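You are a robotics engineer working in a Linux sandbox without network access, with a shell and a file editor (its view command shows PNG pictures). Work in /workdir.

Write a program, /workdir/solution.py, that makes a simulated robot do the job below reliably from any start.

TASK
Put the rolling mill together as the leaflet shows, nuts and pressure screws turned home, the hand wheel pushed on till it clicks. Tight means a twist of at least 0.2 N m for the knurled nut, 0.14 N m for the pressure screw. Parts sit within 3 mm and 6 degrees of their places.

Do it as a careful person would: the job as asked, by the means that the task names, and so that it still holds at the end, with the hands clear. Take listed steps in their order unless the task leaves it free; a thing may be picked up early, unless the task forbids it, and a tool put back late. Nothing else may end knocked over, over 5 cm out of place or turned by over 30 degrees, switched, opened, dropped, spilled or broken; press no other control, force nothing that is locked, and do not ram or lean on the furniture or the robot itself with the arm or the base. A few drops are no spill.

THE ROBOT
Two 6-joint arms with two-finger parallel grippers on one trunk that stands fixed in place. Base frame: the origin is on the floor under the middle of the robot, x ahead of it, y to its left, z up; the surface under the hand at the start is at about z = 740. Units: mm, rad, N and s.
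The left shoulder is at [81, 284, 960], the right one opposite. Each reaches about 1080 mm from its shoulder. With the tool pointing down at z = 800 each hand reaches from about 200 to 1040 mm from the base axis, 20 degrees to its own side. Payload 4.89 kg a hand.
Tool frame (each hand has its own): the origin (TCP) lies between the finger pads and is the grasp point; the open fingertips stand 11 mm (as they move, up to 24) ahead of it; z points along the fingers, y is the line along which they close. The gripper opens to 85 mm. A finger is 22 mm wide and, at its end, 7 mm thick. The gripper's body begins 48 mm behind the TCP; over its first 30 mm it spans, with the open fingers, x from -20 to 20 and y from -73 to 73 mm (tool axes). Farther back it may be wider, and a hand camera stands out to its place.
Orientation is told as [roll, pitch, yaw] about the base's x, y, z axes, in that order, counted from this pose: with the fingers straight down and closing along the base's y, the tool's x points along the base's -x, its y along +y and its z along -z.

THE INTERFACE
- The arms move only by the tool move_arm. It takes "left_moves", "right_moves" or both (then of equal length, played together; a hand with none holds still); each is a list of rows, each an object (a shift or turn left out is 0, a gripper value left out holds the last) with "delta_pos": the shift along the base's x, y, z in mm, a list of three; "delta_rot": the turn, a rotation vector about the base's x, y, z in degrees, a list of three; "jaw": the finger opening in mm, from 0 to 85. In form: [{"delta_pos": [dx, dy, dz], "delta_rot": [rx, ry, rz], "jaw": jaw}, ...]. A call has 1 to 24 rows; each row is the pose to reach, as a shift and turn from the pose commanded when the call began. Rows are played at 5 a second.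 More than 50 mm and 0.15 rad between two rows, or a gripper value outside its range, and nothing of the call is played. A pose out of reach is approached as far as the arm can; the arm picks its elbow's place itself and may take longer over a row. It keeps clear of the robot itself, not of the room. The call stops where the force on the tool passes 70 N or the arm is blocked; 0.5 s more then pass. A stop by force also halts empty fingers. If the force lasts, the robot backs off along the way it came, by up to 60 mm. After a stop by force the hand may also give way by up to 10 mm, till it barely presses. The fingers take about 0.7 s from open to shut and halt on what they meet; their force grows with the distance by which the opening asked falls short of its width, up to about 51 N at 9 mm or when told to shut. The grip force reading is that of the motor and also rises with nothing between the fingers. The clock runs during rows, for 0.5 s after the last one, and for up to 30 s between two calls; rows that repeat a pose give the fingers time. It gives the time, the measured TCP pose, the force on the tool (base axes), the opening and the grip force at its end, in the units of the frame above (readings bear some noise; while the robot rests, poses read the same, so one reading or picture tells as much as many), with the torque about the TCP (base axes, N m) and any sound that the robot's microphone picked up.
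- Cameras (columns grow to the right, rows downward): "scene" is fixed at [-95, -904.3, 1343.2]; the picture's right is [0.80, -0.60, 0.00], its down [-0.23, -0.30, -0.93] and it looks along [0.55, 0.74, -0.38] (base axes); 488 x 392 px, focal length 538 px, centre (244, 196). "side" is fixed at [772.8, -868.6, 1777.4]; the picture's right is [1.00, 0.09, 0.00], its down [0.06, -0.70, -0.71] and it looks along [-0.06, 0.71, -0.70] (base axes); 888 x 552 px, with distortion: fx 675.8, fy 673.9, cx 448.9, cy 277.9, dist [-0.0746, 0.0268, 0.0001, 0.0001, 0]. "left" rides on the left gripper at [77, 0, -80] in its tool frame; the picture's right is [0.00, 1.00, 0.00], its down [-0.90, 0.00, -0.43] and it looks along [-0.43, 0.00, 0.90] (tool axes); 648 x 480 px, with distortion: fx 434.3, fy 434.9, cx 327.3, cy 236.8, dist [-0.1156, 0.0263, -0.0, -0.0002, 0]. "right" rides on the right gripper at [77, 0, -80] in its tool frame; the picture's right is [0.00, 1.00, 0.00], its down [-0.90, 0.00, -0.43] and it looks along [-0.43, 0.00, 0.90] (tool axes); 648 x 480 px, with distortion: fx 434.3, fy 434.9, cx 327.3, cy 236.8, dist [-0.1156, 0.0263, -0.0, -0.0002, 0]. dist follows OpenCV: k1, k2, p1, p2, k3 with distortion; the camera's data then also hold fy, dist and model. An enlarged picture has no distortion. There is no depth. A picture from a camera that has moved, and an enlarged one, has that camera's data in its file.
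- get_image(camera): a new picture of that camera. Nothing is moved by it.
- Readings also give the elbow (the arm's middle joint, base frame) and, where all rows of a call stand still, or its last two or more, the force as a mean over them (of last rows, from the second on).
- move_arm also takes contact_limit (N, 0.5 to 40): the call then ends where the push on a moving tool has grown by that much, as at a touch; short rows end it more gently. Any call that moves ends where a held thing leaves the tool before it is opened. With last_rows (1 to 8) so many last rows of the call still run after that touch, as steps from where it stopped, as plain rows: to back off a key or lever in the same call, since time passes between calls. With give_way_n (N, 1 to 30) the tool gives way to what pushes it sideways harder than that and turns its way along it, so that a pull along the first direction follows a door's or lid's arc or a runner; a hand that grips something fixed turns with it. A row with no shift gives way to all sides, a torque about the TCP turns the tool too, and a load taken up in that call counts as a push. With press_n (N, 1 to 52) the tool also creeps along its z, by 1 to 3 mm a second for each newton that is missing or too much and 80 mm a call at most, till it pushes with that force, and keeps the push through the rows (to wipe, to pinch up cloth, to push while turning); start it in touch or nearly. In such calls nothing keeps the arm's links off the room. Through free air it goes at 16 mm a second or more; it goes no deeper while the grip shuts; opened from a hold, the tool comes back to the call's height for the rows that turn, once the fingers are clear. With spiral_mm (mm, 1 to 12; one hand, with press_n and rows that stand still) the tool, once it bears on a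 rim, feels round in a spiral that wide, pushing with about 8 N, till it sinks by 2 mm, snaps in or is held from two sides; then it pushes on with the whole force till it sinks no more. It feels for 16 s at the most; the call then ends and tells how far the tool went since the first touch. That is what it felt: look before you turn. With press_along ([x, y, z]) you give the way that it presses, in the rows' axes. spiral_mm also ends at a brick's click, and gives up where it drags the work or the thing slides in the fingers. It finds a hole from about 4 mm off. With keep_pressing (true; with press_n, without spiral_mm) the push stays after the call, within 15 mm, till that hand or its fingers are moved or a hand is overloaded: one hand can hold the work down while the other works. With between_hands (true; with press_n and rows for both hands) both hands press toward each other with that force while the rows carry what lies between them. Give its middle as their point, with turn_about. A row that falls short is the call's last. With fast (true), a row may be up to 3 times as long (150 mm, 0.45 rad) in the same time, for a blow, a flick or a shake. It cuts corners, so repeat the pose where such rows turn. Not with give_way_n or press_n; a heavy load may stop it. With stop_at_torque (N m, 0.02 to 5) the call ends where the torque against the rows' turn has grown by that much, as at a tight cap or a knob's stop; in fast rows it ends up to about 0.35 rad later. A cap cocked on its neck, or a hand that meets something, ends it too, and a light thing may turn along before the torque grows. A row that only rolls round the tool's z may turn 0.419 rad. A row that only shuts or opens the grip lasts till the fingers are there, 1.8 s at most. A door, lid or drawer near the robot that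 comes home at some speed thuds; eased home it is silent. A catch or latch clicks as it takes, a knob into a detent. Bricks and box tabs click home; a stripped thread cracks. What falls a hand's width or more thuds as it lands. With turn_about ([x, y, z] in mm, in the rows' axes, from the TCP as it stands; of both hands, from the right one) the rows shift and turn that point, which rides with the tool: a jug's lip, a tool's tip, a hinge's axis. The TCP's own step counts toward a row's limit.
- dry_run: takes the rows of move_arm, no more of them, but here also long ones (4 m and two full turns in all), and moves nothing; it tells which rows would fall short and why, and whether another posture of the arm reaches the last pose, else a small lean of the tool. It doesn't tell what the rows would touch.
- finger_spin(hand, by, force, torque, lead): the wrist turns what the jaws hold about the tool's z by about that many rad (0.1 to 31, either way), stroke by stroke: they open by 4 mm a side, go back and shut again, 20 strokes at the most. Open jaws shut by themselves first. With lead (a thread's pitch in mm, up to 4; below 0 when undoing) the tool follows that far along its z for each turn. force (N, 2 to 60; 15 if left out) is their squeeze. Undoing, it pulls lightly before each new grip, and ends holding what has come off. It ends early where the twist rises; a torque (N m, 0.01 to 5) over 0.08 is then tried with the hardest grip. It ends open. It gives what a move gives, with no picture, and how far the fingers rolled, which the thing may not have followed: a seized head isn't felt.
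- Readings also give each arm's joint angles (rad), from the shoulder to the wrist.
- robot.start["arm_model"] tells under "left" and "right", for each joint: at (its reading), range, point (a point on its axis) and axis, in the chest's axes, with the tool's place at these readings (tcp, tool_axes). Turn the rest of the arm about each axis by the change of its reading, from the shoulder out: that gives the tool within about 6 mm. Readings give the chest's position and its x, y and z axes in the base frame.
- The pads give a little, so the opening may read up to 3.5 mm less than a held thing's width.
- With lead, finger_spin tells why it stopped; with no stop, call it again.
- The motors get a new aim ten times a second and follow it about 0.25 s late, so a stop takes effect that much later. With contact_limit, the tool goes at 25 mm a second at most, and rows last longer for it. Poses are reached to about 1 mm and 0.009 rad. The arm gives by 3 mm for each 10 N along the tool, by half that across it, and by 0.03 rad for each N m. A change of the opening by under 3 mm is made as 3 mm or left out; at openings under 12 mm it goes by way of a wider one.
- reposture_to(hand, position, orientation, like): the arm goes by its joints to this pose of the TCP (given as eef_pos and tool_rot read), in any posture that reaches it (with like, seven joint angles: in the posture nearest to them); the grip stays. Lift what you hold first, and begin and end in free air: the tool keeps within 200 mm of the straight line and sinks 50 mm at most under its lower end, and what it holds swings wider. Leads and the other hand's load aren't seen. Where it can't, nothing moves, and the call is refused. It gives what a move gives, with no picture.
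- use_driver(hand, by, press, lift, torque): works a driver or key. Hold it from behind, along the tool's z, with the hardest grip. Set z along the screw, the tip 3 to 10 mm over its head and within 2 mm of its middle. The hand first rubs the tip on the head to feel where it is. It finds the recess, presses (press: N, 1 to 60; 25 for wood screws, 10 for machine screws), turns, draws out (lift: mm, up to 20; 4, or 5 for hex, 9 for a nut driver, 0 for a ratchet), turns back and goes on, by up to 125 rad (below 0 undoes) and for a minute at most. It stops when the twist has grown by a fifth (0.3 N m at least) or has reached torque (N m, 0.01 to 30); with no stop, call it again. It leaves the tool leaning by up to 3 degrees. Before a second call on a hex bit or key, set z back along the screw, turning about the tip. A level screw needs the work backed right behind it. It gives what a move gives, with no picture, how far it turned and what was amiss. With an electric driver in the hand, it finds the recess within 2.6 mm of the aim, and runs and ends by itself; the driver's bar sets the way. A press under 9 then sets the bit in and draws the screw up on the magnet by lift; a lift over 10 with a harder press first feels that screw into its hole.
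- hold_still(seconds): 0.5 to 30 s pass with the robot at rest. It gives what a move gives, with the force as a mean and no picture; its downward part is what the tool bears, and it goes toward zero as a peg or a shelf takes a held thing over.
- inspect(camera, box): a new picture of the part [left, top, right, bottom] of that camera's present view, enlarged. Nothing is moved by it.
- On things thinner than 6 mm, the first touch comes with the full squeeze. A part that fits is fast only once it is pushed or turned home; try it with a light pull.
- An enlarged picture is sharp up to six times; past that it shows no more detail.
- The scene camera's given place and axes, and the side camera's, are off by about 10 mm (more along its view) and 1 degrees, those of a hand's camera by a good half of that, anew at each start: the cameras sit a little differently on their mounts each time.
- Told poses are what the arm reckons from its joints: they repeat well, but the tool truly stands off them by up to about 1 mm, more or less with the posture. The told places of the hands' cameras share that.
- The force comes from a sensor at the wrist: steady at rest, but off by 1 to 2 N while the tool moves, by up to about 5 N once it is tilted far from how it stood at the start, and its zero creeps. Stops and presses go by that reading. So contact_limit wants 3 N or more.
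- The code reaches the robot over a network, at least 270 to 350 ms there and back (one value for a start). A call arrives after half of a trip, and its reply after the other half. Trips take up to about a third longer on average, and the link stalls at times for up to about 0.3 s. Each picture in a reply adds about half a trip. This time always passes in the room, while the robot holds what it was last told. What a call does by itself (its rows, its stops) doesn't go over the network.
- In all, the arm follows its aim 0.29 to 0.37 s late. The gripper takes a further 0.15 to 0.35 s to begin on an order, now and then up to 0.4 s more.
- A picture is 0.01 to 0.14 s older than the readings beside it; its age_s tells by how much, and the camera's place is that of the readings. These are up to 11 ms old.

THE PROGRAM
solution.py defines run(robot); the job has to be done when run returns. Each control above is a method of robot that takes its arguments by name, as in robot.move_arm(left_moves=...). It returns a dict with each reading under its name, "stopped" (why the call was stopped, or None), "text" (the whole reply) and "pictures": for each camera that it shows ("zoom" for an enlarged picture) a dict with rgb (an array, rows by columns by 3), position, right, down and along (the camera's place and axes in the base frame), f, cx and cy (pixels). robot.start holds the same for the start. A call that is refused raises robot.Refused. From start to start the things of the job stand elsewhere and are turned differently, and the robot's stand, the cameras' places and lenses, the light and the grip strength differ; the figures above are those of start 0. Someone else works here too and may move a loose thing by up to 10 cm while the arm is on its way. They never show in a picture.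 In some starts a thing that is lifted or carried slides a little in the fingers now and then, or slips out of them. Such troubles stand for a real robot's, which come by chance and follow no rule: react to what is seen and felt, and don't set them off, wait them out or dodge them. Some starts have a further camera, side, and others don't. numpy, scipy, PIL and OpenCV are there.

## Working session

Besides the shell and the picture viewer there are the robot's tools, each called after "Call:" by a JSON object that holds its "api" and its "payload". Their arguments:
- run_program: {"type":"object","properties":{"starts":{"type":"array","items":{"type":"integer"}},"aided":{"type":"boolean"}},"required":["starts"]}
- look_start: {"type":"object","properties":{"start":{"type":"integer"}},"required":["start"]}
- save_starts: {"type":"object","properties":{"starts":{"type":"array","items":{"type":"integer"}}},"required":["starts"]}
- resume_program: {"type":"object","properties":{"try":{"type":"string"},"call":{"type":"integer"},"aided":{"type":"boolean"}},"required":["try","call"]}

Start 0 reads:
clock: 0.0
left_eef_pos: [442.1, 344.5, 1087.2]
left_tool_rot: [0.0, 0.0, 0.0]
left_ft_force: [0.0, 0.0, 0.0]
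left_wrist_torque: [0.0, 0.0, 0.0]
left_grip_width: 85.1
left_gripper_force: 0.0
left_joint angles: [-0.157, -0.297, 0.0, 1.962, 1.665, 1.571, -0.157]
left_elbow: [-61.9, 394.1, 1365.9]
right_eef_pos: [547.7, -118.6, 1088.7]
right_tool_rot: [0.003, -0.002, 0.0]
right_ft_force: [0.0, 0.0, 0.0]
right_wrist_torque: [0.0, 0.0, 0.0]
right_grip_width: 85.1
right_gripper_force: 0.0
right_joint angles: [0.318, 0.161, 0.0, 1.534, 1.698, 1.569, 0.316]
right_elbow: [122.0, -392.0, 1380.0]
chest position: [-0.1, -0.2, 960.2]
chest axes: [[1.0, -0.0002, 0.0], [0.0002, 1.0, 0.0], [0.0, 0.0, 1.0]]
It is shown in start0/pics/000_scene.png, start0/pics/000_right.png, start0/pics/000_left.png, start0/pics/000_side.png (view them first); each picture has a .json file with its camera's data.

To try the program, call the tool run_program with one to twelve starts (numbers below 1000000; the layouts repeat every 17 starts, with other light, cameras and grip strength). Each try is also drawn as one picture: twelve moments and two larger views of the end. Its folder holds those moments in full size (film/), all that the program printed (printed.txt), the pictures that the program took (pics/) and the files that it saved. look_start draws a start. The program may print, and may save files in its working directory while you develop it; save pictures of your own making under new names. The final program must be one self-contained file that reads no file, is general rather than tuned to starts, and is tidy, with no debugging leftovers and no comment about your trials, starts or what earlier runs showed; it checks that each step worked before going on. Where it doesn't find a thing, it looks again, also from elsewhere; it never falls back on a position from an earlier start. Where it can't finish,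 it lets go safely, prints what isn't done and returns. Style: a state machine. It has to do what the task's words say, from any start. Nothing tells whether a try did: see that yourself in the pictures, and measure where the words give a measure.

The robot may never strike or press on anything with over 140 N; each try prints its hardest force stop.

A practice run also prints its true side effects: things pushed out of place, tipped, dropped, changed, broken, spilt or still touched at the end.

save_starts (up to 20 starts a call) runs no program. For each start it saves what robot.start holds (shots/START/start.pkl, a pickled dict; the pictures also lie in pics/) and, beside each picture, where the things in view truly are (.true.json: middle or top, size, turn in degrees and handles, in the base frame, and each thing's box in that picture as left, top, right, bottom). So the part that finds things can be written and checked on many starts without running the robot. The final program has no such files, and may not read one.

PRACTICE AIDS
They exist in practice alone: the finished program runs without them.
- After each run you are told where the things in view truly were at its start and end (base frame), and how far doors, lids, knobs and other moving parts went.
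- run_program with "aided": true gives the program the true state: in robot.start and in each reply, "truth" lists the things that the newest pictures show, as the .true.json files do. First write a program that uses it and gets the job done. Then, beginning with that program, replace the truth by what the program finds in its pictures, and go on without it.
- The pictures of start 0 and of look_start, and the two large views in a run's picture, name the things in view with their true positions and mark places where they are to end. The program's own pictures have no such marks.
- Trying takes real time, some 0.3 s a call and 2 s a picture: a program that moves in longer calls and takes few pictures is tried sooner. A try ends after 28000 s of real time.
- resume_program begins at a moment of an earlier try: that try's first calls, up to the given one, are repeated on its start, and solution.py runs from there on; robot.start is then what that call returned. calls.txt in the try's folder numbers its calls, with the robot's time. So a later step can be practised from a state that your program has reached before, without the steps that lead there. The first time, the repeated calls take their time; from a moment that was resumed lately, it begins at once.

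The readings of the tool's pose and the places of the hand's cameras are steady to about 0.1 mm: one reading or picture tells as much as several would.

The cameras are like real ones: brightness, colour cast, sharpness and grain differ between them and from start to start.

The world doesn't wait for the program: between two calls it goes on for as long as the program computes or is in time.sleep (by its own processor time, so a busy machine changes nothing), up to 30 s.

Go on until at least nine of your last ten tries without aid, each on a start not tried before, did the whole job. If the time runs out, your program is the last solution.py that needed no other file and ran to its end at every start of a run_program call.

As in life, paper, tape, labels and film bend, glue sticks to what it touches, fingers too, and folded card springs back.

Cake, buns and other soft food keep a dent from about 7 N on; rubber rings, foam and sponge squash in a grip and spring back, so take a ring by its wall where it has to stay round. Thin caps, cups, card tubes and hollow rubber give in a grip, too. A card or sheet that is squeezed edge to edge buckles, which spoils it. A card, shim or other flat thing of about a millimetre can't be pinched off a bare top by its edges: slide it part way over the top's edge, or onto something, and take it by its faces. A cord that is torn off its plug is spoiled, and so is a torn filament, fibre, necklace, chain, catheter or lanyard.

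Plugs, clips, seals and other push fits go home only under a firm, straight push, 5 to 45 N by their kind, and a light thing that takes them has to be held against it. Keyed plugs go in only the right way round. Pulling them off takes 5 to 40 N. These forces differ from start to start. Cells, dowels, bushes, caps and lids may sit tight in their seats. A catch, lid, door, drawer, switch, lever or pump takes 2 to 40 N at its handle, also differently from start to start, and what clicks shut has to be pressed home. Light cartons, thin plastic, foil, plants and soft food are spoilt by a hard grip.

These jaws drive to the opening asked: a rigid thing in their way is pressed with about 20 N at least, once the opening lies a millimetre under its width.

```bash
cd /workdir; ls -laR . | head -60; for f in start0/pics/*.json; do echo $f; cat $f; echo; done; nproc; free -g; python3 -c "import cv2, scipy, numpy; print(cv2.__version__, scipy.__version__, numpy.__version__)"; pip list 2>/dev/null
```

```text
.:
total 16
drwxr-xr-x  4 agent agent 4096 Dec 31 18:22 .
drwxr-xr-x 22 root  root  4096 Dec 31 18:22 ..
drwxr-xr-x  2 agent agent 4096 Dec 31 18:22 pics
drwxr-xr-x  3 agent agent 4096 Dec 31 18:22 start0

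./pics:
total 8
drwxr-xr-x 2 agent agent 4096 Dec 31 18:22 .
drwxr-xr-x 4 agent agent 4096 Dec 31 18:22 ..

./start0:
total 12
drwxr-xr-x 3 agent agent 4096 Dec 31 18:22 .
drwxr-xr-x 4 agent agent 4096 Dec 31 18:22 ..
drwxr-xr-x 2 agent agent 4096 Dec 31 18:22 pics

./start0/pics:
total 1756
drwxr-xr-x 2 agent agent   4096 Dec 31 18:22 .
drwxr-xr-x 3 agent agent   4096 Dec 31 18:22 ..
-rw-r--r-- 1 agent agent    270 Jan  1  1970 000_left.json
-rw-r--r-- 1 agent agent 407463 Jan  1  1970 000_left.png
-rw-r--r-- 1 agent agent    268 Jan  1  1970 000_right.json
-rw-r--r-- 1 agent agent 359025 Jan  1  1970 000_right.png
-rw-r--r-- 1 agent agent    197 Jan  1  1970 000_scene.json
-rw-r--r-- 1 agent agent 294116 Jan  1  1970 000_scene.png
-rw-r--r-- 1 agent agent    274 Jan  1  1970 000_side.json
-rw-r--r-- 1 agent agent 707938 Jan  1  1970 000_side.png
start0/pics/000_left.json
{"position": [364.1, 344.6, 1167.2], "right": [0.0009, 1.0, 0.0017], "down": [0.9024, -0.0016, 0.4308], "along": [0.4308, 0.0012, -0.9024], "f": 434.3, "cx": 327.3, "cy": 236.8, "fy": 434.9, "dist": [-0.1156, 0.0263, -0.0, -0.0002, 0], "model": "radial", "age_s": 0.029}
start0/pics/000_right.json
{"position": [470.0, -118.4, 1167.4], "right": [0.0002, 1.0, 0.0043], "down": [0.9019, -0.002, 0.432], "along": [0.432, 0.0037, -0.9019], "f": 434.3, "cx": 327.3, "cy": 236.8, "fy": 434.9, "dist": [-0.1156, 0.0263, -0.0, -0.0002, 0], "model": "radial", "age_s": 0.024}
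start0/pics/000_scene.json
{"position": [-95.0, -904.3, 1343.2], "right": [0.8022, -0.5971, 0.0], "down": [-0.2253, -0.3027, -0.9261], "along": [0.5529, 0.7429, -0.3774], "f": 538.5, "cx": 244.0, "cy": 196.0, "age_s": 0.043}
start0/pics/000_side.json
{"position": [772.8, -868.6, 1777.4], "right": [0.9963, 0.0862, 0.0], "down": [0.0607, -0.7015, -0.7101], "along": [-0.0612, 0.7074, -0.7041], "f": 675.8, "cx": 448.9, "cy": 277.9, "fy": 673.9, "dist": [-0.0746, 0.0268, 0.0001, 0.0001, 0], "model": "radial", "age_s": 0.054}
2
               total        used        free      shared  buff/cache   available
Mem:               3           0           3           0           0           3
Swap:              0           0           0
4.12.0 1.16.1 2.3.5
```

View /workdir/start0/pics/000_scene.png

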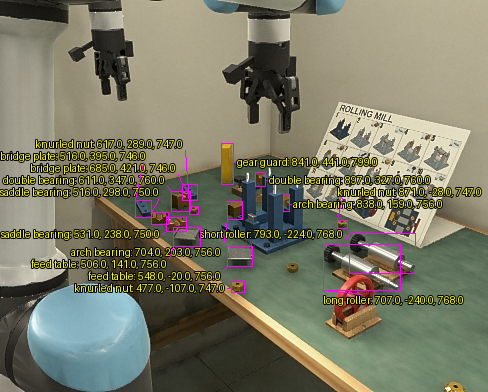

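View /workdir/start0/pics/000_right.png

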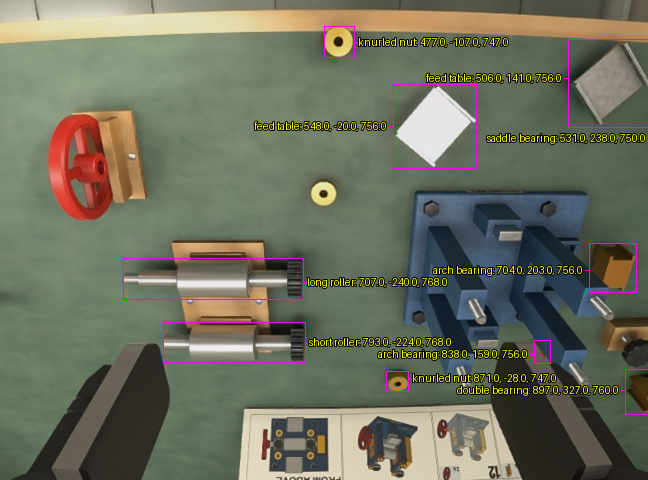

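View /workdir/start0/pics/000_left.png

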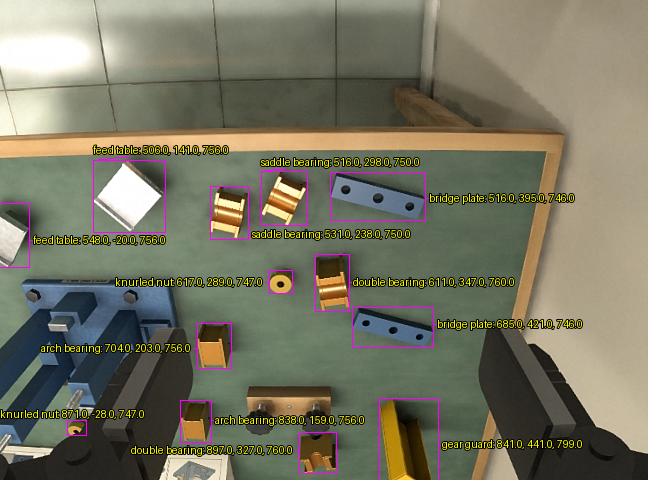

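View /workdir/start0/pics/000_side.png

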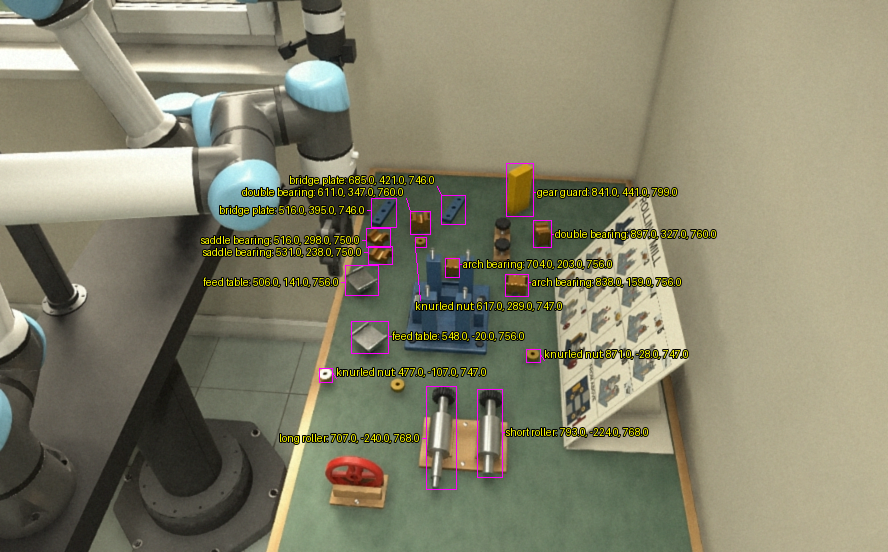

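Call:
{"api": "save_starts", "payload": {"starts": [0,1,2,3,4,5,6,7,8,9,10,11,12,13,14,15,16]}}

```text
shots/0: start.pkl, pics/000_scene.true.json, pics/000_right.true.json, pics/000_left.true.json, pics/000_side.true.json
shots/1: start.pkl, pics/000_scene.true.json, pics/000_right.true.json, pics/000_left.true.json, pics/000_side.true.json
shots/2: start.pkl, pics/000_scene.true.json, pics/000_right.true.json, pics/000_left.true.json, pics/000_side.true.json
shots/3: start.pkl, pics/000_scene.true.json, pics/000_right.true.json, pics/000_left.true.json, pics/000_side.true.json
shots/4: start.pkl, pics/000_scene.true.json, pics/000_right.true.json, pics/000_left.true.json, pics/000_side.true.json
shots/5: start.pkl, pics/000_scene.true.json, pics/000_right.true.json, pics/000_left.true.json, pics/000_side.true.json
shots/6: start.pkl, pics/000_scene.true.json, pics/000_right.true.json, pics/000_left.true.json, pics/000_side.true.json
shots/7: start.pkl, pics/000_scene.true.json, pics/000_right.true.json, pics/000_left.true.json, pics/000_side.true.json
shots/8: start.pkl, pics/000_scene.true.json, pics/000_right.true.json, pics/000_left.true.json, pics/000_side.true.json
shots/9: start.pkl, pics/000_scene.true.json, pics/000_right.true.json, pics/000_left.true.json, pics/000_side.true.json
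shots/10: start.pkl, pics/000_scene.true.json, pics/000_right.true.json, pics/000_left.true.json, pics/000_side.true.json
shots/11: start.pkl, pics/000_scene.true.json, pics/000_right.true.json, pics/000_left.true.json, pics/000_side.true.json
shots/12: start.pkl, pics/000_scene.true.json, pics/000_right.true.json, pics/000_left.true.json, pics/000_side.true.json
shots/13: start.pkl, pics/000_scene.true.json, pics/000_right.true.json, pics/000_left.true.json, pics/000_side.true.json
shots/14: start.pkl, pics/000_scene.true.json, pics/000_right.true.json, pics/000_left.true.json, pics/000_side.true.json
shots/15: start.pkl, pics/000_scene.true.json, pics/000_right.true.json, pics/000_left.true.json, pics/000_side.true.json
shots/16: start.pkl, pics/000_scene.true.json, pics/000_right.true.json, pics/000_left.true.json, pics/000_side.true.json
```

```bash
cd /workdir; ls shots/0 shots/0/pics; cat shots/0/pics/000_side.true.json; echo; cat shots/0/pics/000_right.true.json; python3 -c "
import pickle
s=pickle.load(open('shots/0/start.pkl','rb'))
for k,v in s.items():
    if k=='pictures':
        for c,p in v.items(): print(c,{a:(b if a!='rgb' else b.shape) for a,b in p.items()})
    else: print(k,v)
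"
```

```text
shots/0:
pics
start.pkl

shots/0/pics:
000_left.json
000_left.png
000_left.true.json
000_right.json
000_right.png
000_right.true.json
000_scene.json
000_scene.png
000_scene.true.json
000_side.json
000_side.png
000_side.true.json
{"time_s": 0.0, "things": [{"name": "saddle bearing", "centre": [531.0, 238.0, 750.0], "size": [30.0, 45.0, 20.0], "yaw": -106.0, "tilt": 0, "foot_top_z": [740.0, 760.0], "box": [368, 246, 392, 264]}, {"name": "saddle bearing", "centre": [516.0, 298.0, 750.0], "size": [30.0, 45.0, 20.0], "yaw": -116.0, "tilt": 0, "foot_top_z": [740.0, 760.0], "box": [366, 228, 390, 247]}, {"name": "double bearing", "centre": [611.0, 347.0, 760.0], "size": [30.0, 45.0, 41.0], "yaw": -81.0, "tilt": 0, "foot_top_z": [740.0, 781.0], "box": [410, 211, 430, 234]}, {"name": "double bearing", "centre": [897.0, 327.0, 760.0], "size": [30.0, 45.0, 41.0], "yaw": 12.0, "tilt": 0, "foot_top_z": [740.0, 781.0], "box": [533, 220, 551, 247]}, {"name": "arch bearing", "centre": [838.0, 159.0, 756.0], "size": [30.0, 45.0, 32.0], "yaw": -93.0, "tilt": 0, "foot_top_z": [740.0, 772.0], "box": [505, 274, 528, 296]}, {"name": "arch bearing", "centre": [704.0, 203.0, 756.0], "size": [30.0, 45.0, 32.0], "yaw": -90.0, "tilt": 0, "foot_top_z": [740.0, 772.0], "box": [445, 258, 459, 277]}, {"name": "long roller", "centre": [707.0, -240.0, 768.0], "size": [40.0, 40.0, 191.0], "yaw": 0.0, "tilt": 90, "foot_top_z": [747.0, 789.0], "box": [426, 386, 456, 489]}, {"name": "short roller", "centre": [793.0, -224.0, 768.0], "size": [40.0, 40.0, 161.0], "yaw": -180.0, "tilt": 90, "foot_top_z": [747.0, 789.0], "box": [477, 389, 502, 477]}, {"name": "bridge plate", "centre": [685.0, 421.0, 746.0], "size": [24.0, 96.0, 12.0], "yaw": -18.0, "tilt": 0, "foot_top_z": [740.0, 752.0], "box": [441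, 195, 465, 224]}, {"name": "bridge plate", "centre": [516.0, 395.0, 746.0], "size": [24.0, 96.0, 12.0], "yaw": 164.0, "tilt": 0, "foot_top_z": [740.0, 752.0], "box": [371, 198, 396, 227]}, {"name": "feed table", "centre": [506.0, 141.0, 756.0], "size": [56.0, 48.0, 33.0], "yaw": -46.0, "tilt": 0, "foot_top_z": [740.0, 773.0], "box": [345, 265, 378, 295]}, {"name": "feed table", "centre": [548.0, -20.0, 756.0], "size": [56.0, 48.0, 33.0], "yaw": 142.0, "tilt": 0, "foot_top_z": [740.0, 773.0], "box": [351, 321, 388, 353]}, {"name": "gear guard", "centre": [841.0, 441.0, 799.0], "size": [25.0, 56.0, 118.0], "yaw": 134.0, "tilt": 0, "foot_top_z": [740.0, 858.0], "box": [506, 163, 533, 216]}, {"name": "knurled nut", "centre": [477.0, -107.0, 747.0], "size": [26.0, 25.0, 15.0], "yaw": -65.0, "tilt": 0, "foot_top_z": [740.0, 755.0], "box": [319, 368, 332, 382]}, {"name": "knurled nut", "centre": [871.0, -28.0, 747.0], "size": [26.0, 25.0, 15.0], "yaw": -56.0, "tilt": 0, "foot_top_z": [740.0, 755.0], "box": [526, 349, 540, 362]}, {"name": "knurled nut", "centre": [617.0, 289.0, 747.0], "size": [26.0, 25.0, 15.0], "yaw": 4.0, "tilt": 0, "foot_top_z": [740.0, 755.0], "box": [415, 237, 426, 247]}]}
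{"time_s": 0.0, "things": [{"name": "saddle bearing", "centre": [531.0, 238.0, 750.0], "size": [30.0, 45.0, 20.0], "yaw": -106.0, "tilt": 0, "foot_top_z": [740.0, 760.0], "box": [652, 109, 663, 131]}, {"name": "saddle bearing", "centre": [516.0, 298.0, 750.0], "size": [30.0, 45.0, 20.0], "yaw": -116.0, "tilt": 0, "foot_top_z": [740.0, 760.0]}, {"name": "double bearing", "centre": [611.0, 347.0, 760.0], "size": [30.0, 45.0, 41.0], "yaw": -81.0, "tilt": 0, "foot_top_z": [740.0, 781.0]}, {"name": "double bearing", "centre": [897.0, 327.0, 760.0], "size": [30.0, 45.0, 41.0], "yaw": 12.0, "tilt": 0, "foot_top_z": [740.0, 781.0], "box": [625, 369, 662, 414]}, {"name": "arch bearing", "centre": [838.0, 159.0, 756.0], "size": [30.0, 45.0, 32.0], "yaw": -93.0, "tilt": 0, "foot_top_z": [740.0, 772.0], "box": [534, 340, 550, 363]}, {"name": "arch bearing", "centre": [704.0, 203.0, 756.0], "size": [30.0, 45.0, 32.0], "yaw": -90.0, "tilt": 0, "foot_top_z": [740.0, 772.0], "box": [589, 243, 636, 292]}, {"name": "long roller", "centre": [707.0, -240.0, 768.0], "size": [40.0, 40.0, 191.0], "yaw": 0.0, "tilt": 90, "foot_top_z": [747.0, 789.0], "box": [123, 258, 303, 299]}, {"name": "short roller", "centre": [793.0, -224.0, 768.0], "size": [40.0, 40.0, 161.0], "yaw": -180.0, "tilt": 90, "foot_top_z": [747.0, 789.0], "box": [163, 322, 305, 362]}, {"name": "bridge plate", "centre": [685.0, 421.0, 746.0], "size": [24.0, 96.0, 12.0], "yaw": -18.0, "tilt": 0, "foot_top_z": [740.0, 752.0]}, {"name": "bridge plate", "centre": [516.0, 395.0, 746.0], "size": [24.0, 96.0, 12.0], "yaw": 164.0, "tilt": 0, "foot_top_z": [740.0, 752.0]}, {"name": "feed table", "centre": [506.0, 141.0, 756.0], "size": [56.0, 48.0, 33.0], "yaw": -46.0, "tilt": 0, "foot_top_z": [740.0, 773.0], "box": [568, 39, 652, 127]},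 {"name": "feed table", "centre": [548.0, -20.0, 756.0], "size": [56.0, 48.0, 33.0], "yaw": 142.0, "tilt": 0, "foot_top_z": [740.0, 773.0], "box": [393, 84, 476, 168]}, {"name": "gear guard", "centre": [841.0, 441.0, 799.0], "size": [25.0, 56.0, 118.0], "yaw": 134.0, "tilt": 0, "foot_top_z": [740.0, 858.0]}, {"name": "knurled nut", "centre": [477.0, -107.0, 747.0], "size": [26.0, 25.0, 15.0], "yaw": -65.0, "tilt": 0, "foot_top_z": [740.0, 755.0], "box": [324, 26, 354, 57]}, {"name": "knurled nut", "centre": [871.0, -28.0, 747.0], "size": [26.0, 25.0, 15.0], "yaw": -56.0, "tilt": 0, "foot_top_z": [740.0, 755.0], "box": [386, 371, 408, 391]}, {"name": "knurled nut", "centre": [617.0, 289.0, 747.0], "size": [26.0, 25.0, 15.0], "yaw": 4.0, "tilt": 0, "foot_top_z": [740.0, 755.0]}]}stopped None
text clock: 0.0
left_eef_pos: [442.1, 344.5, 1087.2]
left_tool_rot: [0.0, 0.0, 0.0]
left_ft_force: [0.0, 0.0, 0.0]
left_wrist_torque: [0.0, 0.0, 0.0]
left_grip_width: 85.1
left_gripper_force: 0.0
left_joint angles: [-0.157, -0.297, 0.0, 1.962, 1.665, 1.571, -0.157]
left_elbow: [-61.9, 394.1, 1365.9]
right_eef_pos: [547.7, -118.6, 1088.7]
right_tool_rot: [0.003, -0.002, 0.0]
right_ft_force: [0.0, 0.0, 0.0]
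right_wrist_torque: [0.0, 0.0, 0.0]
right_grip_width: 85.1
right_gripper_force: 0.0
right_joint angles: [0.318, 0.161, 0.0, 1.534, 1.698, 1.569, 0.316]
right_elbow: [122.0, -392.0, 1380.0]
chest position: [-0.1, -0.2, 960.2]
chest axes: [[1.0, -0.0002, 0.0], [0.0002, 1.0, 0.0], [0.0, 0.0, 1.0]]
clock 0.0
left_eef_pos [442.1, 344.5, 1087.2]
left_tool_rot [0.0, 0.0, 0.0]
left_ft_force [0.0, 0.0, 0.0]
left_wrist_torque [0.0, 0.0, 0.0]
left_grip_width 85.1
left_gripper_force 0.0
left_joint angles [-0.157, -0.297, 0.0, 1.962, 1.665, 1.571, -0.157]
left_elbow [-61.9, 394.1, 1365.9]
right_eef_pos [547.7, -118.6, 1088.7]
right_tool_rot [0.003, -0.002, 0.0]
right_ft_force [0.0, 0.0, 0.0]
right_wrist_torque [0.0, 0.0, 0.0]
right_grip_width 85.1
right_gripper_force 0.0
right_joint angles [0.318, 0.161, 0.0, 1.534, 1.698, 1.569, 0.316]
right_elbow [122.0, -392.0, 1380.0]
chest position [-0.1, -0.2, 960.2]
chest axes [[1.0, -0.0002, 0.0], [0.0002, 1.0, 0.0], [0.0, 0.0, 1.0]]
scene {'position': array([ -95. , -904.3, 1343.2]), 'right': array([ 0.8022, -0.5971,  0.    ]), 'down': array([-0.2253, -0.3027, -0.9261]), 'along': array([ 0.5529,  0.7429, -0.3774]), 'f': 538.5, 'cx': 244.0, 'cy': 196.0, 'age_s': 0.043, 'rgb': (392, 488, 3)}
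right {'position': array([ 470. , -118.4, 1167.4]), 'right': array([2.0e-04, 1.0e+00, 4.3e-03]), 'down': array([ 0.9019, -0.002 ,  0.432 ]), 'along': array([ 0.432 ,  0.0037, -0.9019]), 'f': 434.3, 'cx': 327.3, 'cy': 236.8, 'fy': 434.9, 'dist': array([-0.1156,  0.0263, -0.    , -0.0002,  0.    ]), 'model': 'radial', 'age_s': 0.024, 'rgb': (480, 648, 3)}
left {'position': array([ 364.1,  344.6, 1167.2]), 'right': array([9.0e-04, 1.0e+00, 1.7e-03]), 'down': array([ 0.9024, -0.0016,  0.4308]), 'along': array([ 0.4308,  0.0012, -0.9024]), 'f': 434.3, 'cx': 327.3, 'cy': 236.8, 'fy': 434.9, 'dist': array([-0.1156,  0.0263, -0.    , -0.0002,  0.    ]), 'model': 'radial', 'age_s': 0.029, 'rgb': (480, 648, 3)}
side {'position': array([ 772.8, -868.6, 1777.4]), 'right': array([0.9963, 0.0862, 0.    ]), 'down': array([ 0.0607, -0.7015, -0.7101]), 'along': array([-0.0612,  0.7074, -0.7041]), 'f': 675.8, 'cx': 448.9, 'cy': 277.9, 'fy': 673.9, 'dist': array([-0.0746,  0.0268,  0.0001,  0.0001,  0.    ]), 'model': 'radial', 'age_s': 0.054, 'rgb': (552, 888, 3)}
arm_model {'left': {'at': [-0.15621, -0.29758, 0.0, 1.96262, 1.66504, 1.57115, -0.15638], 'range': [[-2.96706, 2.96706], [-1.65806, 1.95477], [0.0, 0.0], [0.03491, 2.86234], [-1.15192, 4.76475], [-2.96706, 2.96706], [-3.05433, 3.05433]], 'point': [[60.0, 420.0, 0.0], [81.5, 283.7, 0.0], [81.5, 283.7, 0.0], [-62.0, 393.7, 406.3], [323.5, 454.4, 369.4], [343.3, 329.0, 369.4], [442.1, 344.6, 269.4]], 'axis': [[0.0, 0.0, -1.0], [-0.1556, 0.9878, 0.0], [0.0, 0.0, 0.0], [-0.1556, 0.9878, 0.0], [0.1556, -0.9878, 0.0], [0.9878, 0.1556, -0.0001], [0.0001, -0.0003, 1.0]], 'slides': [False, False, False, False, False, False, False], 'tcp': [442.0, 344.6, 127.4], 'tool_axes': [[-1.0, 0.0001, 0.0001], [0.0001, 1.0, 0.0003], [-0.0001, 0.0003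, -1.0]]}, 'right': {'at': [0.31695, 0.16109, 0.0, 1.53502, 1.69821, 1.56853, 0.31625], 'range': [[-2.96706, 2.96706], [-1.65806, 1.95477], [0.0, 0.0], [0.03491, 2.86234], [-1.15192, 4.76475], [-2.96706, 2.96706], [-3.05433, 3.05433]], 'point': [[60.0, -420.0, 0.0], [17.0, -288.9, 0.0], [17.0, -288.9, 0.0], [122.6, -392.1, 419.5], [492.1, -270.9, 370.6], [452.5, -150.2, 370.6], [547.7, -118.8, 270.8]], 'axis': [[0.0, 0.0, 1.0], [-0.3117, 0.9502, 0.0], [0.0, 0.0, 0.0], [-0.3117, 0.9502, 0.0], [0.3117, -0.9502, 0.0], [-0.9502, -0.3117, -0.0022], [0.0014, 0.0029, -1.0]], 'slides': [False, False, False, False, False, False, False], 'tcp': [547.9, -118.4, 128.7], 'tool_axes': [[-1.0, -0.0007, -0.0014], [-0.0007, 1.0, 0.0029], [0.0014, 0.0029, -1.0]]}}
```

```bash
cd /workdir; mkdir -p view; cat > mont.py <<'EOF'
import cv2, numpy as np, sys
def mont(ims, cols, out, scale=1.0):
    h=max(i.shape[0] for i in ims); w=max(i.shape[1] for i in ims)
    rows=(len(ims)+cols-1)//cols
    M=np.zeros((rows*h,cols*w,3),np.uint8)
    for k,i in enumerate(ims):
        M[(k//cols)*h:(k//cols)*h+i.shape[0],(k%cols)*w:(k%cols)*w+i.shape[1]]=i
    if scale!=1: M=cv2.resize(M,None,fx=scale,fy=scale,interpolation=cv2.INTER_AREA if scale<1 else cv2.INTER_CUBIC)
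    cv2.imwrite(out,M)
if __name__=='__main__':
    mont([cv2.imread(f) for f in sys.argv[4:]], int(sys.argv[2]), sys.argv[1], float(sys.argv[3]))
EOF
python3 - <<'EOF'
import cv2
from mont import mont
ims=[]
for s in range(17):
    i=cv2.imread(f'shots/{s}/pics/000_side.png')[130:552,230:760].copy()
    cv2.putText(i,str(s),(5,25),0,1,(0,0,255),2)
    ims.append(i)
mont(ims[:9],3,'view/a.png'); mont(ims[9:],3,'view/b.png')
EOF
```

```text
(no output)
```

View /workdir/view/a.png

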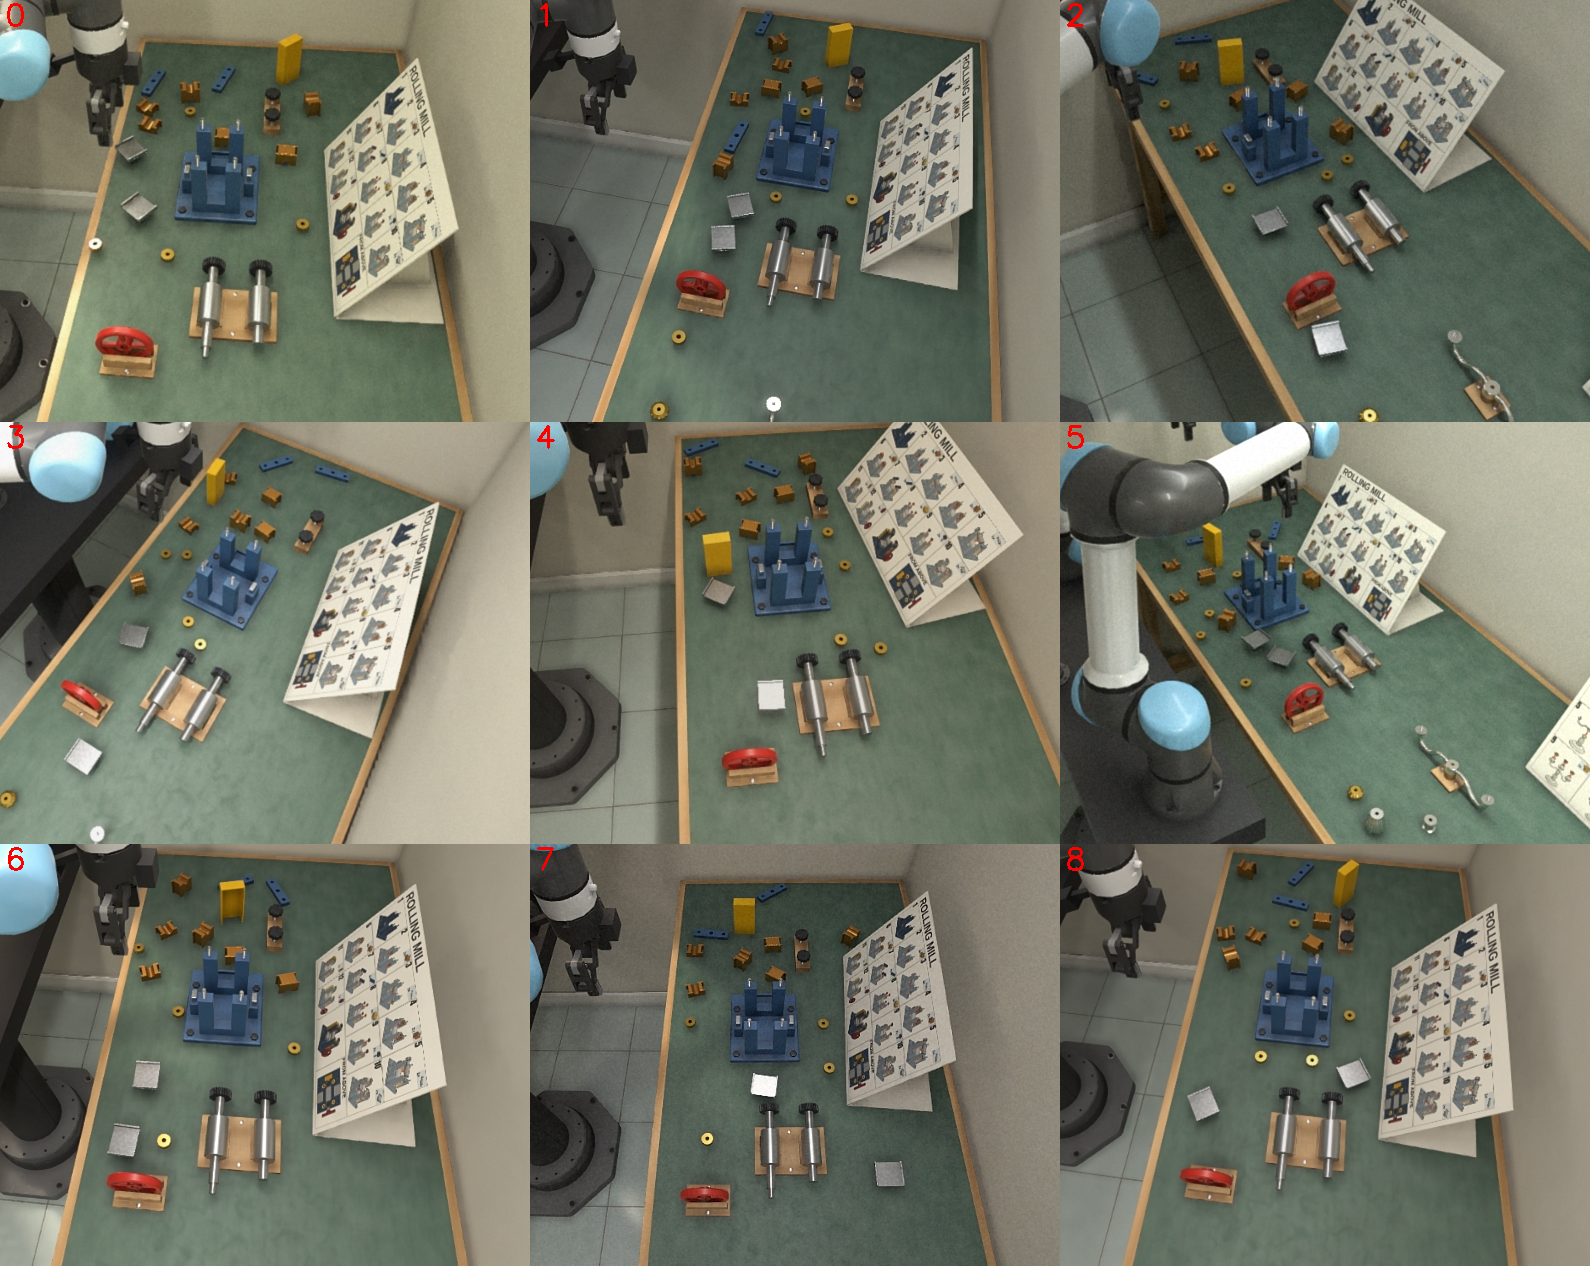

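View /workdir/view/b.png

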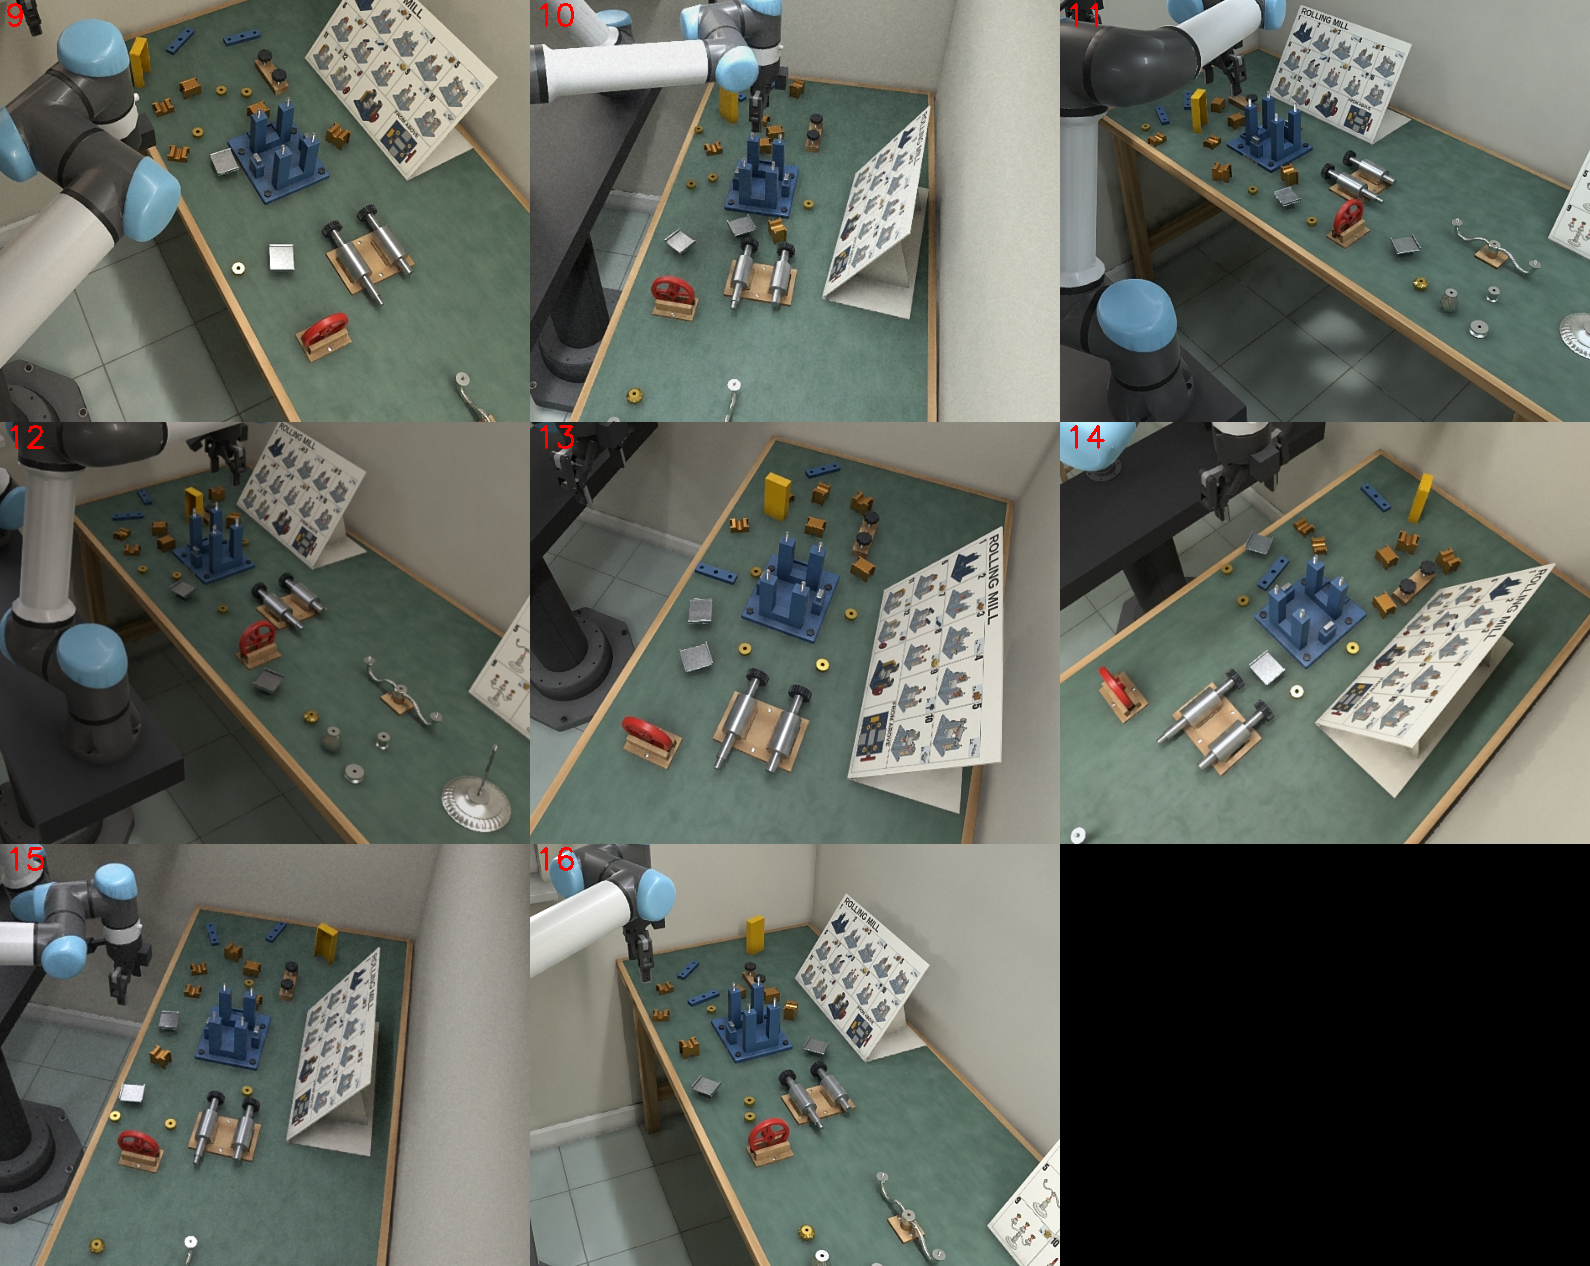

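```bash
cd /workdir; cat > tr.py <<'EOF'
import json,glob,pickle
def truth(s):
    d={}
    for f in glob.glob(f'shots/{s}/pics/*.true.json'):
        for t in json.load(open(f))['things']:
            d[(t['name'],tuple(t.get('centre',t.get('top',()))))]=t
    return sorted(d.values(),key=lambda t:t['name'])
if __name__=='__main__':
    for s in range(17):
        st=pickle.load(open(f'shots/{s}/start.pkl','rb'))
        print(s,st['left_eef_pos'],st['right_eef_pos'],st['chest position'],list(st['pictures']))
        print('   ','; '.join(f"{t['name'][:8]} {[int(v) for v in t['centre']]} {int(t['yaw'])}" for t in truth(s)))
EOF
python3 tr.py
```

```text
0 [442.1, 344.5, 1087.2] [547.7, -118.6, 1088.7] [-0.1, -0.2, 960.2] ['scene', 'right', 'left', 'side']
    arch bea [838, 159, 756] -93; arch bea [704, 203, 756] -90; bridge p [685, 421, 746] -18; bridge p [516, 395, 746] 164; double b [611, 347, 760] -81; double b [897, 327, 760] 12; feed tab [506, 141, 756] -46; feed tab [548, -20, 756] 142; gear gua [841, 441, 799] 134; knurled  [477, -107, 747] -65; knurled  [871, -28, 747] -56; knurled  [617, 289, 747] 4; long rol [707, -240, 768] 0; saddle b [531, 238, 750] -106; saddle b [516, 298, 750] -116; short ro [793, -224, 768] -180
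1 [589.2, 338.9, 1119.9] [544.1, -135.4, 1074.8] [-0.1, 0.1, 959.9] ['scene', 'right', 'left', 'side']
    arch bea [750, 304, 756] -91; arch bea [848, 332, 756] -55; bridge p [699, 137, 746] -9; bridge p [681, 567, 746] -7; double b [692, 35, 760] -12; double b [736, 473, 760] -53; feed tab [755, -70, 756] -66; feed tab [738, -156, 756] -75; gear gua [896, 453, 799] 118; knurled  [983, 6, 747] -54; knurled  [822, -20, 747] 131; knurled  [845, 246, 747] -153; long rol [857, -190, 768] 0; saddle b [679, 257, 750] -82; saddle b [759, 402, 750] -95; short ro [943, -174, 768] -180
2 [439.7, 411.5, 1077.4] [470.4, -61.0, 1155.5] [-0.0, 0.1, 960.1] ['scene', 'right', 'left', 'side']
    arch bea [932, 243, 756] -72; arch bea [798, 276, 756] -76; bridge p [616, 479, 746] 41; bridge p [794, 566, 746] -109; double b [952, 69, 760] -160; double b [729, 426, 760] 59; feed tab [694, -90, 756] -2; feed tab [668, -367, 756] 75; gear gua [817, 366, 799] 73; knurled  [923, -4, 747] -78; knurled  [636, 349, 747] -131; knurled  [861, -24, 747] 46; long rol [807, -189, 768] 0; saddle b [664, 157, 750] -90; saddle b [634, 243, 750] -97; short ro [893, -174, 768] -180
3 [380.6, 411.2, 1079.6] [473.7, 20.2, 1111.6] [0.1, -0.1, 959.9] ['scene', 'right', 'left', 'side']
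    arch bea [554, 287, 756] -103; arch bea [519, 399, 756] -99; bridge p [627, 573, 746] -83; bridge p [473, 528, 746] -37; double b [364, 1, 760] 47; double b [486, 283, 760] 87; feed tab [432, -116, 756] -163; feed tab [493, -375, 756] 0; gear gua [383, 337, 799] -176; knurled  [418, 132, 747] -78; knurled  [372, 109, 747] -110; knurled  [567, -57, 747] 176; long rol [557, -190, 768] 0; saddle b [374, 213, 750] -104; saddle b [383, 408, 750] -70; short ro [643, -174, 768] -180
4 [526.8, 359.5, 1104.5] [470.7, -58.5, 1160.2] [-0.1, -0.1, 959.8] ['scene', 'right', 'left', 'side']
    arch bea [679, 203, 756] -111; arch bea [775, 312, 756] -80; bridge p [733, 424, 746] 57; bridge p [575, 523, 746] -67; double b [850, 413, 760] 20; double b [550, 430, 760] 93; feed tab [679, -215, 756] -93; feed tab [596, 28, 756] -30; gear gua [599, 101, 799] 94; knurled  [883, 82, 747] 89; knurled  [913, -131, 747] -151; knurled  [863, 182, 747] -7; long rol [757, -240, 768] 0; saddle b [681, 318, 750] -63; saddle b [551, 261, 750] -60; short ro [843, -224, 768] -180
5 [418.4, 373.3, 1140.2] [472.7, -41.4, 1107.1] [0.1, 0.1, 960.0] ['scene', 'right', 'left', 'side']
    arch bea [631, 184, 756] -124; arch bea [403, 234, 756] -99; bridge p [698, 370, 746] 141; bridge p [477, 432, 746] 82; double b [367, 29, 760] 125; double b [650, 76, 760] 12; feed tab [396, -76, 756] -169; feed tab [420, -161, 756] -55; gear gua [460, 310, 799] 13; knurled  [344, 86, 747] 175; knurled  [288, 18, 747] 15; knurled  [485, 208, 747] -36; long rol [507, -239, 768] 0; saddle b [302, 191, 750] -82; saddle b [340, 340, 750] -88; short ro [593, -224, 768] -180
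6 [408.1, 384.4, 1123.5] [469.2, -70.8, 1146.1] [-0.0, 0.2, 959.9] ['scene', 'right', 'left', 'side']
    arch bea [735, 133, 756] -74; arch bea [613, 203, 756] -84; bridge p [712, 434, 746] -154; bridge p [601, 457, 746] -61; double b [534, 258, 760] 148; double b [462, 427, 760] 146; feed tab [460, -121, 756] -89; feed tab [439, -254, 756] 87; gear gua [598, 331, 799] -76; knurled  [501, 41, 747] 97; knurled  [510, -244, 747] 58; knurled  [385, 212, 747] 131; long rol [607, -239, 768] 0; saddle b [423, 144, 750] -71; saddle b [442, 275, 750] -54; short ro [693, -224, 768] -180
7 [443.3, 495.6, 1142.8] [474.2, 1.6, 1156.0] [0.0, -0.1, 960.0] ['scene', 'right', 'left', 'side']
    arch bea [782, 260, 756] -122; arch bea [777, 366, 756] -86; bridge p [607, 413, 746] 84; bridge p [782, 575, 746] 125; double b [697, 312, 760] 148; double b [992, 391, 760] -40; feed tab [747, -45, 756] 172; feed tab [998, -240, 756] 180; gear gua [701, 431, 799] 88; knurled  [568, 127, 747] 151; knurled  [624, -162, 747] -102; knurled  [899, 2, 747] -160; long rol [757, -190, 768] 0; saddle b [575, 225, 750] -75; saddle b [566, 352, 750] -92; short ro [843, -174, 768] -180
8 [416.2, 375.9, 1062.5] [557.1, -60.6, 1090.2] [-0.0, 0.1, 959.8] ['scene', 'right', 'left', 'side']
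    arch bea [825, 241, 756] -118; arch bea [842, 322, 756] -91; bridge p [756, 385, 746] -102; bridge p [774, 498, 746] -29; double b [634, 175, 760] 26; double b [624, 482, 760] 75; feed tab [933, -92, 756] -152; feed tab [640, -192, 756] 122; gear gua [894, 418, 799] 143; knurled  [772, 310, 747] 145; knurled  [847, -66, 747] -109; knurled  [922, 53, 747] 25; long rol [807, -240, 768] 0; saddle b [604, 257, 750] -75; saddle b [681, 257, 750] -111; short ro [893, -224, 768] -180
9 [452.3, 458.0, 1057.3] [471.2, -56.3, 1143.6] [-0.1, -0.1, 960.0] ['scene', 'right', 'left', 'side']
    arch bea [869, 246, 756] -90; arch bea [757, 385, 756] -91; bridge p [953, 493, 746] 84; bridge p [804, 553, 746] 121; double b [998, 101, 760] 22; double b [639, 579, 760] -20; feed tab [733, 147, 756] 85; feed tab [733, -113, 756] -116; gear gua [669, 476, 799] -39; knurled  [823, 349, 747] 39; knurled  [875, 316, 747] 109; knurled  [719, 257, 747] -18; long rol [857, -189, 768] 0; saddle b [655, 223, 750] -124; saddle b [677, 363, 750] -93; short ro [943, -174, 768] -180
10 [367.7, 423.8, 1115.9] [560.3, 7.4, 1069.6] [-0.1, 0.1, 960.1] ['scene', 'right', 'left', 'side']
    arch bea [522, 266, 756] -72; arch bea [546, 325, 756] -68; bridge p [501, 587, 746] 160; bridge p [386, 505, 746] -122; double b [613, -38, 760] 31; double b [577, 543, 760] -19; feed tab [526, -43, 756] -146; feed tab [397, -121, 756] -31; gear gua [401, 389, 799] 49; knurled  [368, 86, 747] 26; knurled  [416, 122, 747] 77; knurled  [331, 307, 747] 179; long rol [557, -190, 768] 0; saddle b [390, 236, 750] -62; saddle b [496, 387, 750] -101; short ro [643, -174, 768] -180
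11 [464.8, 387.5, 1071.6] [559.1, -40.1, 1075.6] [-0.1, 0.0, 960.0] ['scene', 'right', 'left', 'side']
    arch bea [816, 222, 756] -95; arch bea [837, 335, 756] -63; bridge p [686, 419, 746] -23; bridge p [799, 437, 746] 141; double b [611, 48, 760] -148; double b [730, -86, 760] 161; feed tab [722, -469, 756] 148; feed tab [655, -154, 756] 72; gear gua [729, 286, 799] -60; knurled  [607, 392, 747] -44; knurled  [644, -250, 747] 97; knurled  [926, 75, 747] -33; long rol [807, -240, 768] 0; saddle b [696, 192, 750] -75; saddle b [592, 314, 750] -86; short ro [893, -224, 768] -180
12 [388.9, 403.3, 1087.1] [556.9, -62.9, 1072.3] [-0.2, -0.0, 960.0] ['scene', 'right', 'left', 'side']
    arch bea [519, 191, 756] -83; arch bea [542, 276, 756] -120; bridge p [601, 500, 746] 170; bridge p [501, 411, 746] -112; double b [750, 194, 760] -55; double b [797, 368, 760] -99; feed tab [447, -42, 756] 110; feed tab [436, -438, 756] -153; gear gua [653, 261, 799] -172; knurled  [720, 88, 747] 27; knurled  [406, 115, 747] -24; knurled  [498, -151, 747] 116; long rol [607, -240, 768] 0; saddle b [425, 221, 750] -122; saddle b [437, 316, 750] -65; short ro [693, -224, 768] -180
13 [513.6, 323.9, 1116.1] [471.7, -46.9, 1122.8] [0.2, -0.1, 960.1] ['scene', 'right', 'left', 'side']
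    arch bea [874, 240, 756] -109; arch bea [735, 321, 756] -87; bridge p [570, 107, 746] -89; bridge p [687, 540, 746] -46; double b [713, 434, 760] -8; double b [819, 441, 760] -107; feed tab [591, -10, 756] -66; feed tab [631, -109, 756] 41; gear gua [627, 338, 799] 81; knurled  [654, 142, 747] 96; knurled  [863, -21, 747] 73; knurled  [882, 116, 747] 51; long rol [757, -189, 768] 0; saddle b [561, 260, 750] -62; saddle b [627, 397, 750] -110; short ro [843, -174, 768] -180
14 [466.3, 527.1, 1092.2] [473.6, 26.2, 1126.0] [-0.0, -0.0, 960.0] ['scene', 'right', 'left', 'side']
    arch bea [643, 247, 756] -105; arch bea [564, 349, 756] -102; bridge p [414, 131, 746] 13; bridge p [418, 481, 746] 80; double b [571, 416, 760] -62; double b [669, 444, 760] -109; feed tab [583, -40, 756] 179; feed tab [340, 153, 756] 29; gear gua [521, 515, 799] 26; knurled  [426, 29, 747] 13; knurled  [665, 123, 747] -57; knurled  [337, 56, 747] -22; long rol [557, -190, 768] 0; saddle b [366, 273, 750] -93; saddle b [432, 260, 750] -125; short ro [643, -174, 768] -180
15 [494.2, 520.1, 1106.2] [556.8, -64.7, 1060.9] [-0.1, 0.2, 960.1] ['scene', 'right', 'left', 'side']
    arch bea [772, 246, 756] -103; arch bea [743, 370, 756] -94; bridge p [591, 505, 746] -155; bridge p [777, 563, 746] -17; double b [676, 422, 760] 75; double b [589, -8, 760] 73; feed tab [574, 112, 756] -80; feed tab [558, -134, 756] 9; gear gua [935, 478, 799] -121; knurled  [822, -51, 747] -57; knurled  [670, -188, 747] 35; knurled  [746, 317, 747] 69; long rol [757, -190, 768] 0; saddle b [601, 249, 750] -86; saddle b [593, 340, 750] -67; short ro [843, -174, 768] -180
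16 [540.5, 505.9, 1149.4] [472.6, -37.5, 1159.7] [0.1, -0.2, 960.0] ['scene', 'right', 'left', 'side']
    arch bea [831, 346, 756] -68; arch bea [919, 302, 756] -91; bridge p [738, 375, 746] 104; bridge p [744, 535, 746] 133; double b [938, 209, 760] 142; double b [623, 154, 760] -88; feed tab [931, 36, 756] -46; feed tab [614, -5, 756] 131; gear gua [984, 575, 799] 112; knurled  [608, 533, 747] 169; knurled  [696, -78, 747] 63; knurled  [738, 307, 747] -71; long rol [807, -140, 768] 0; saddle b [598, 332, 750] -111; saddle b [646, 458, 750] -85; short ro [893, -124, 768] -180
```

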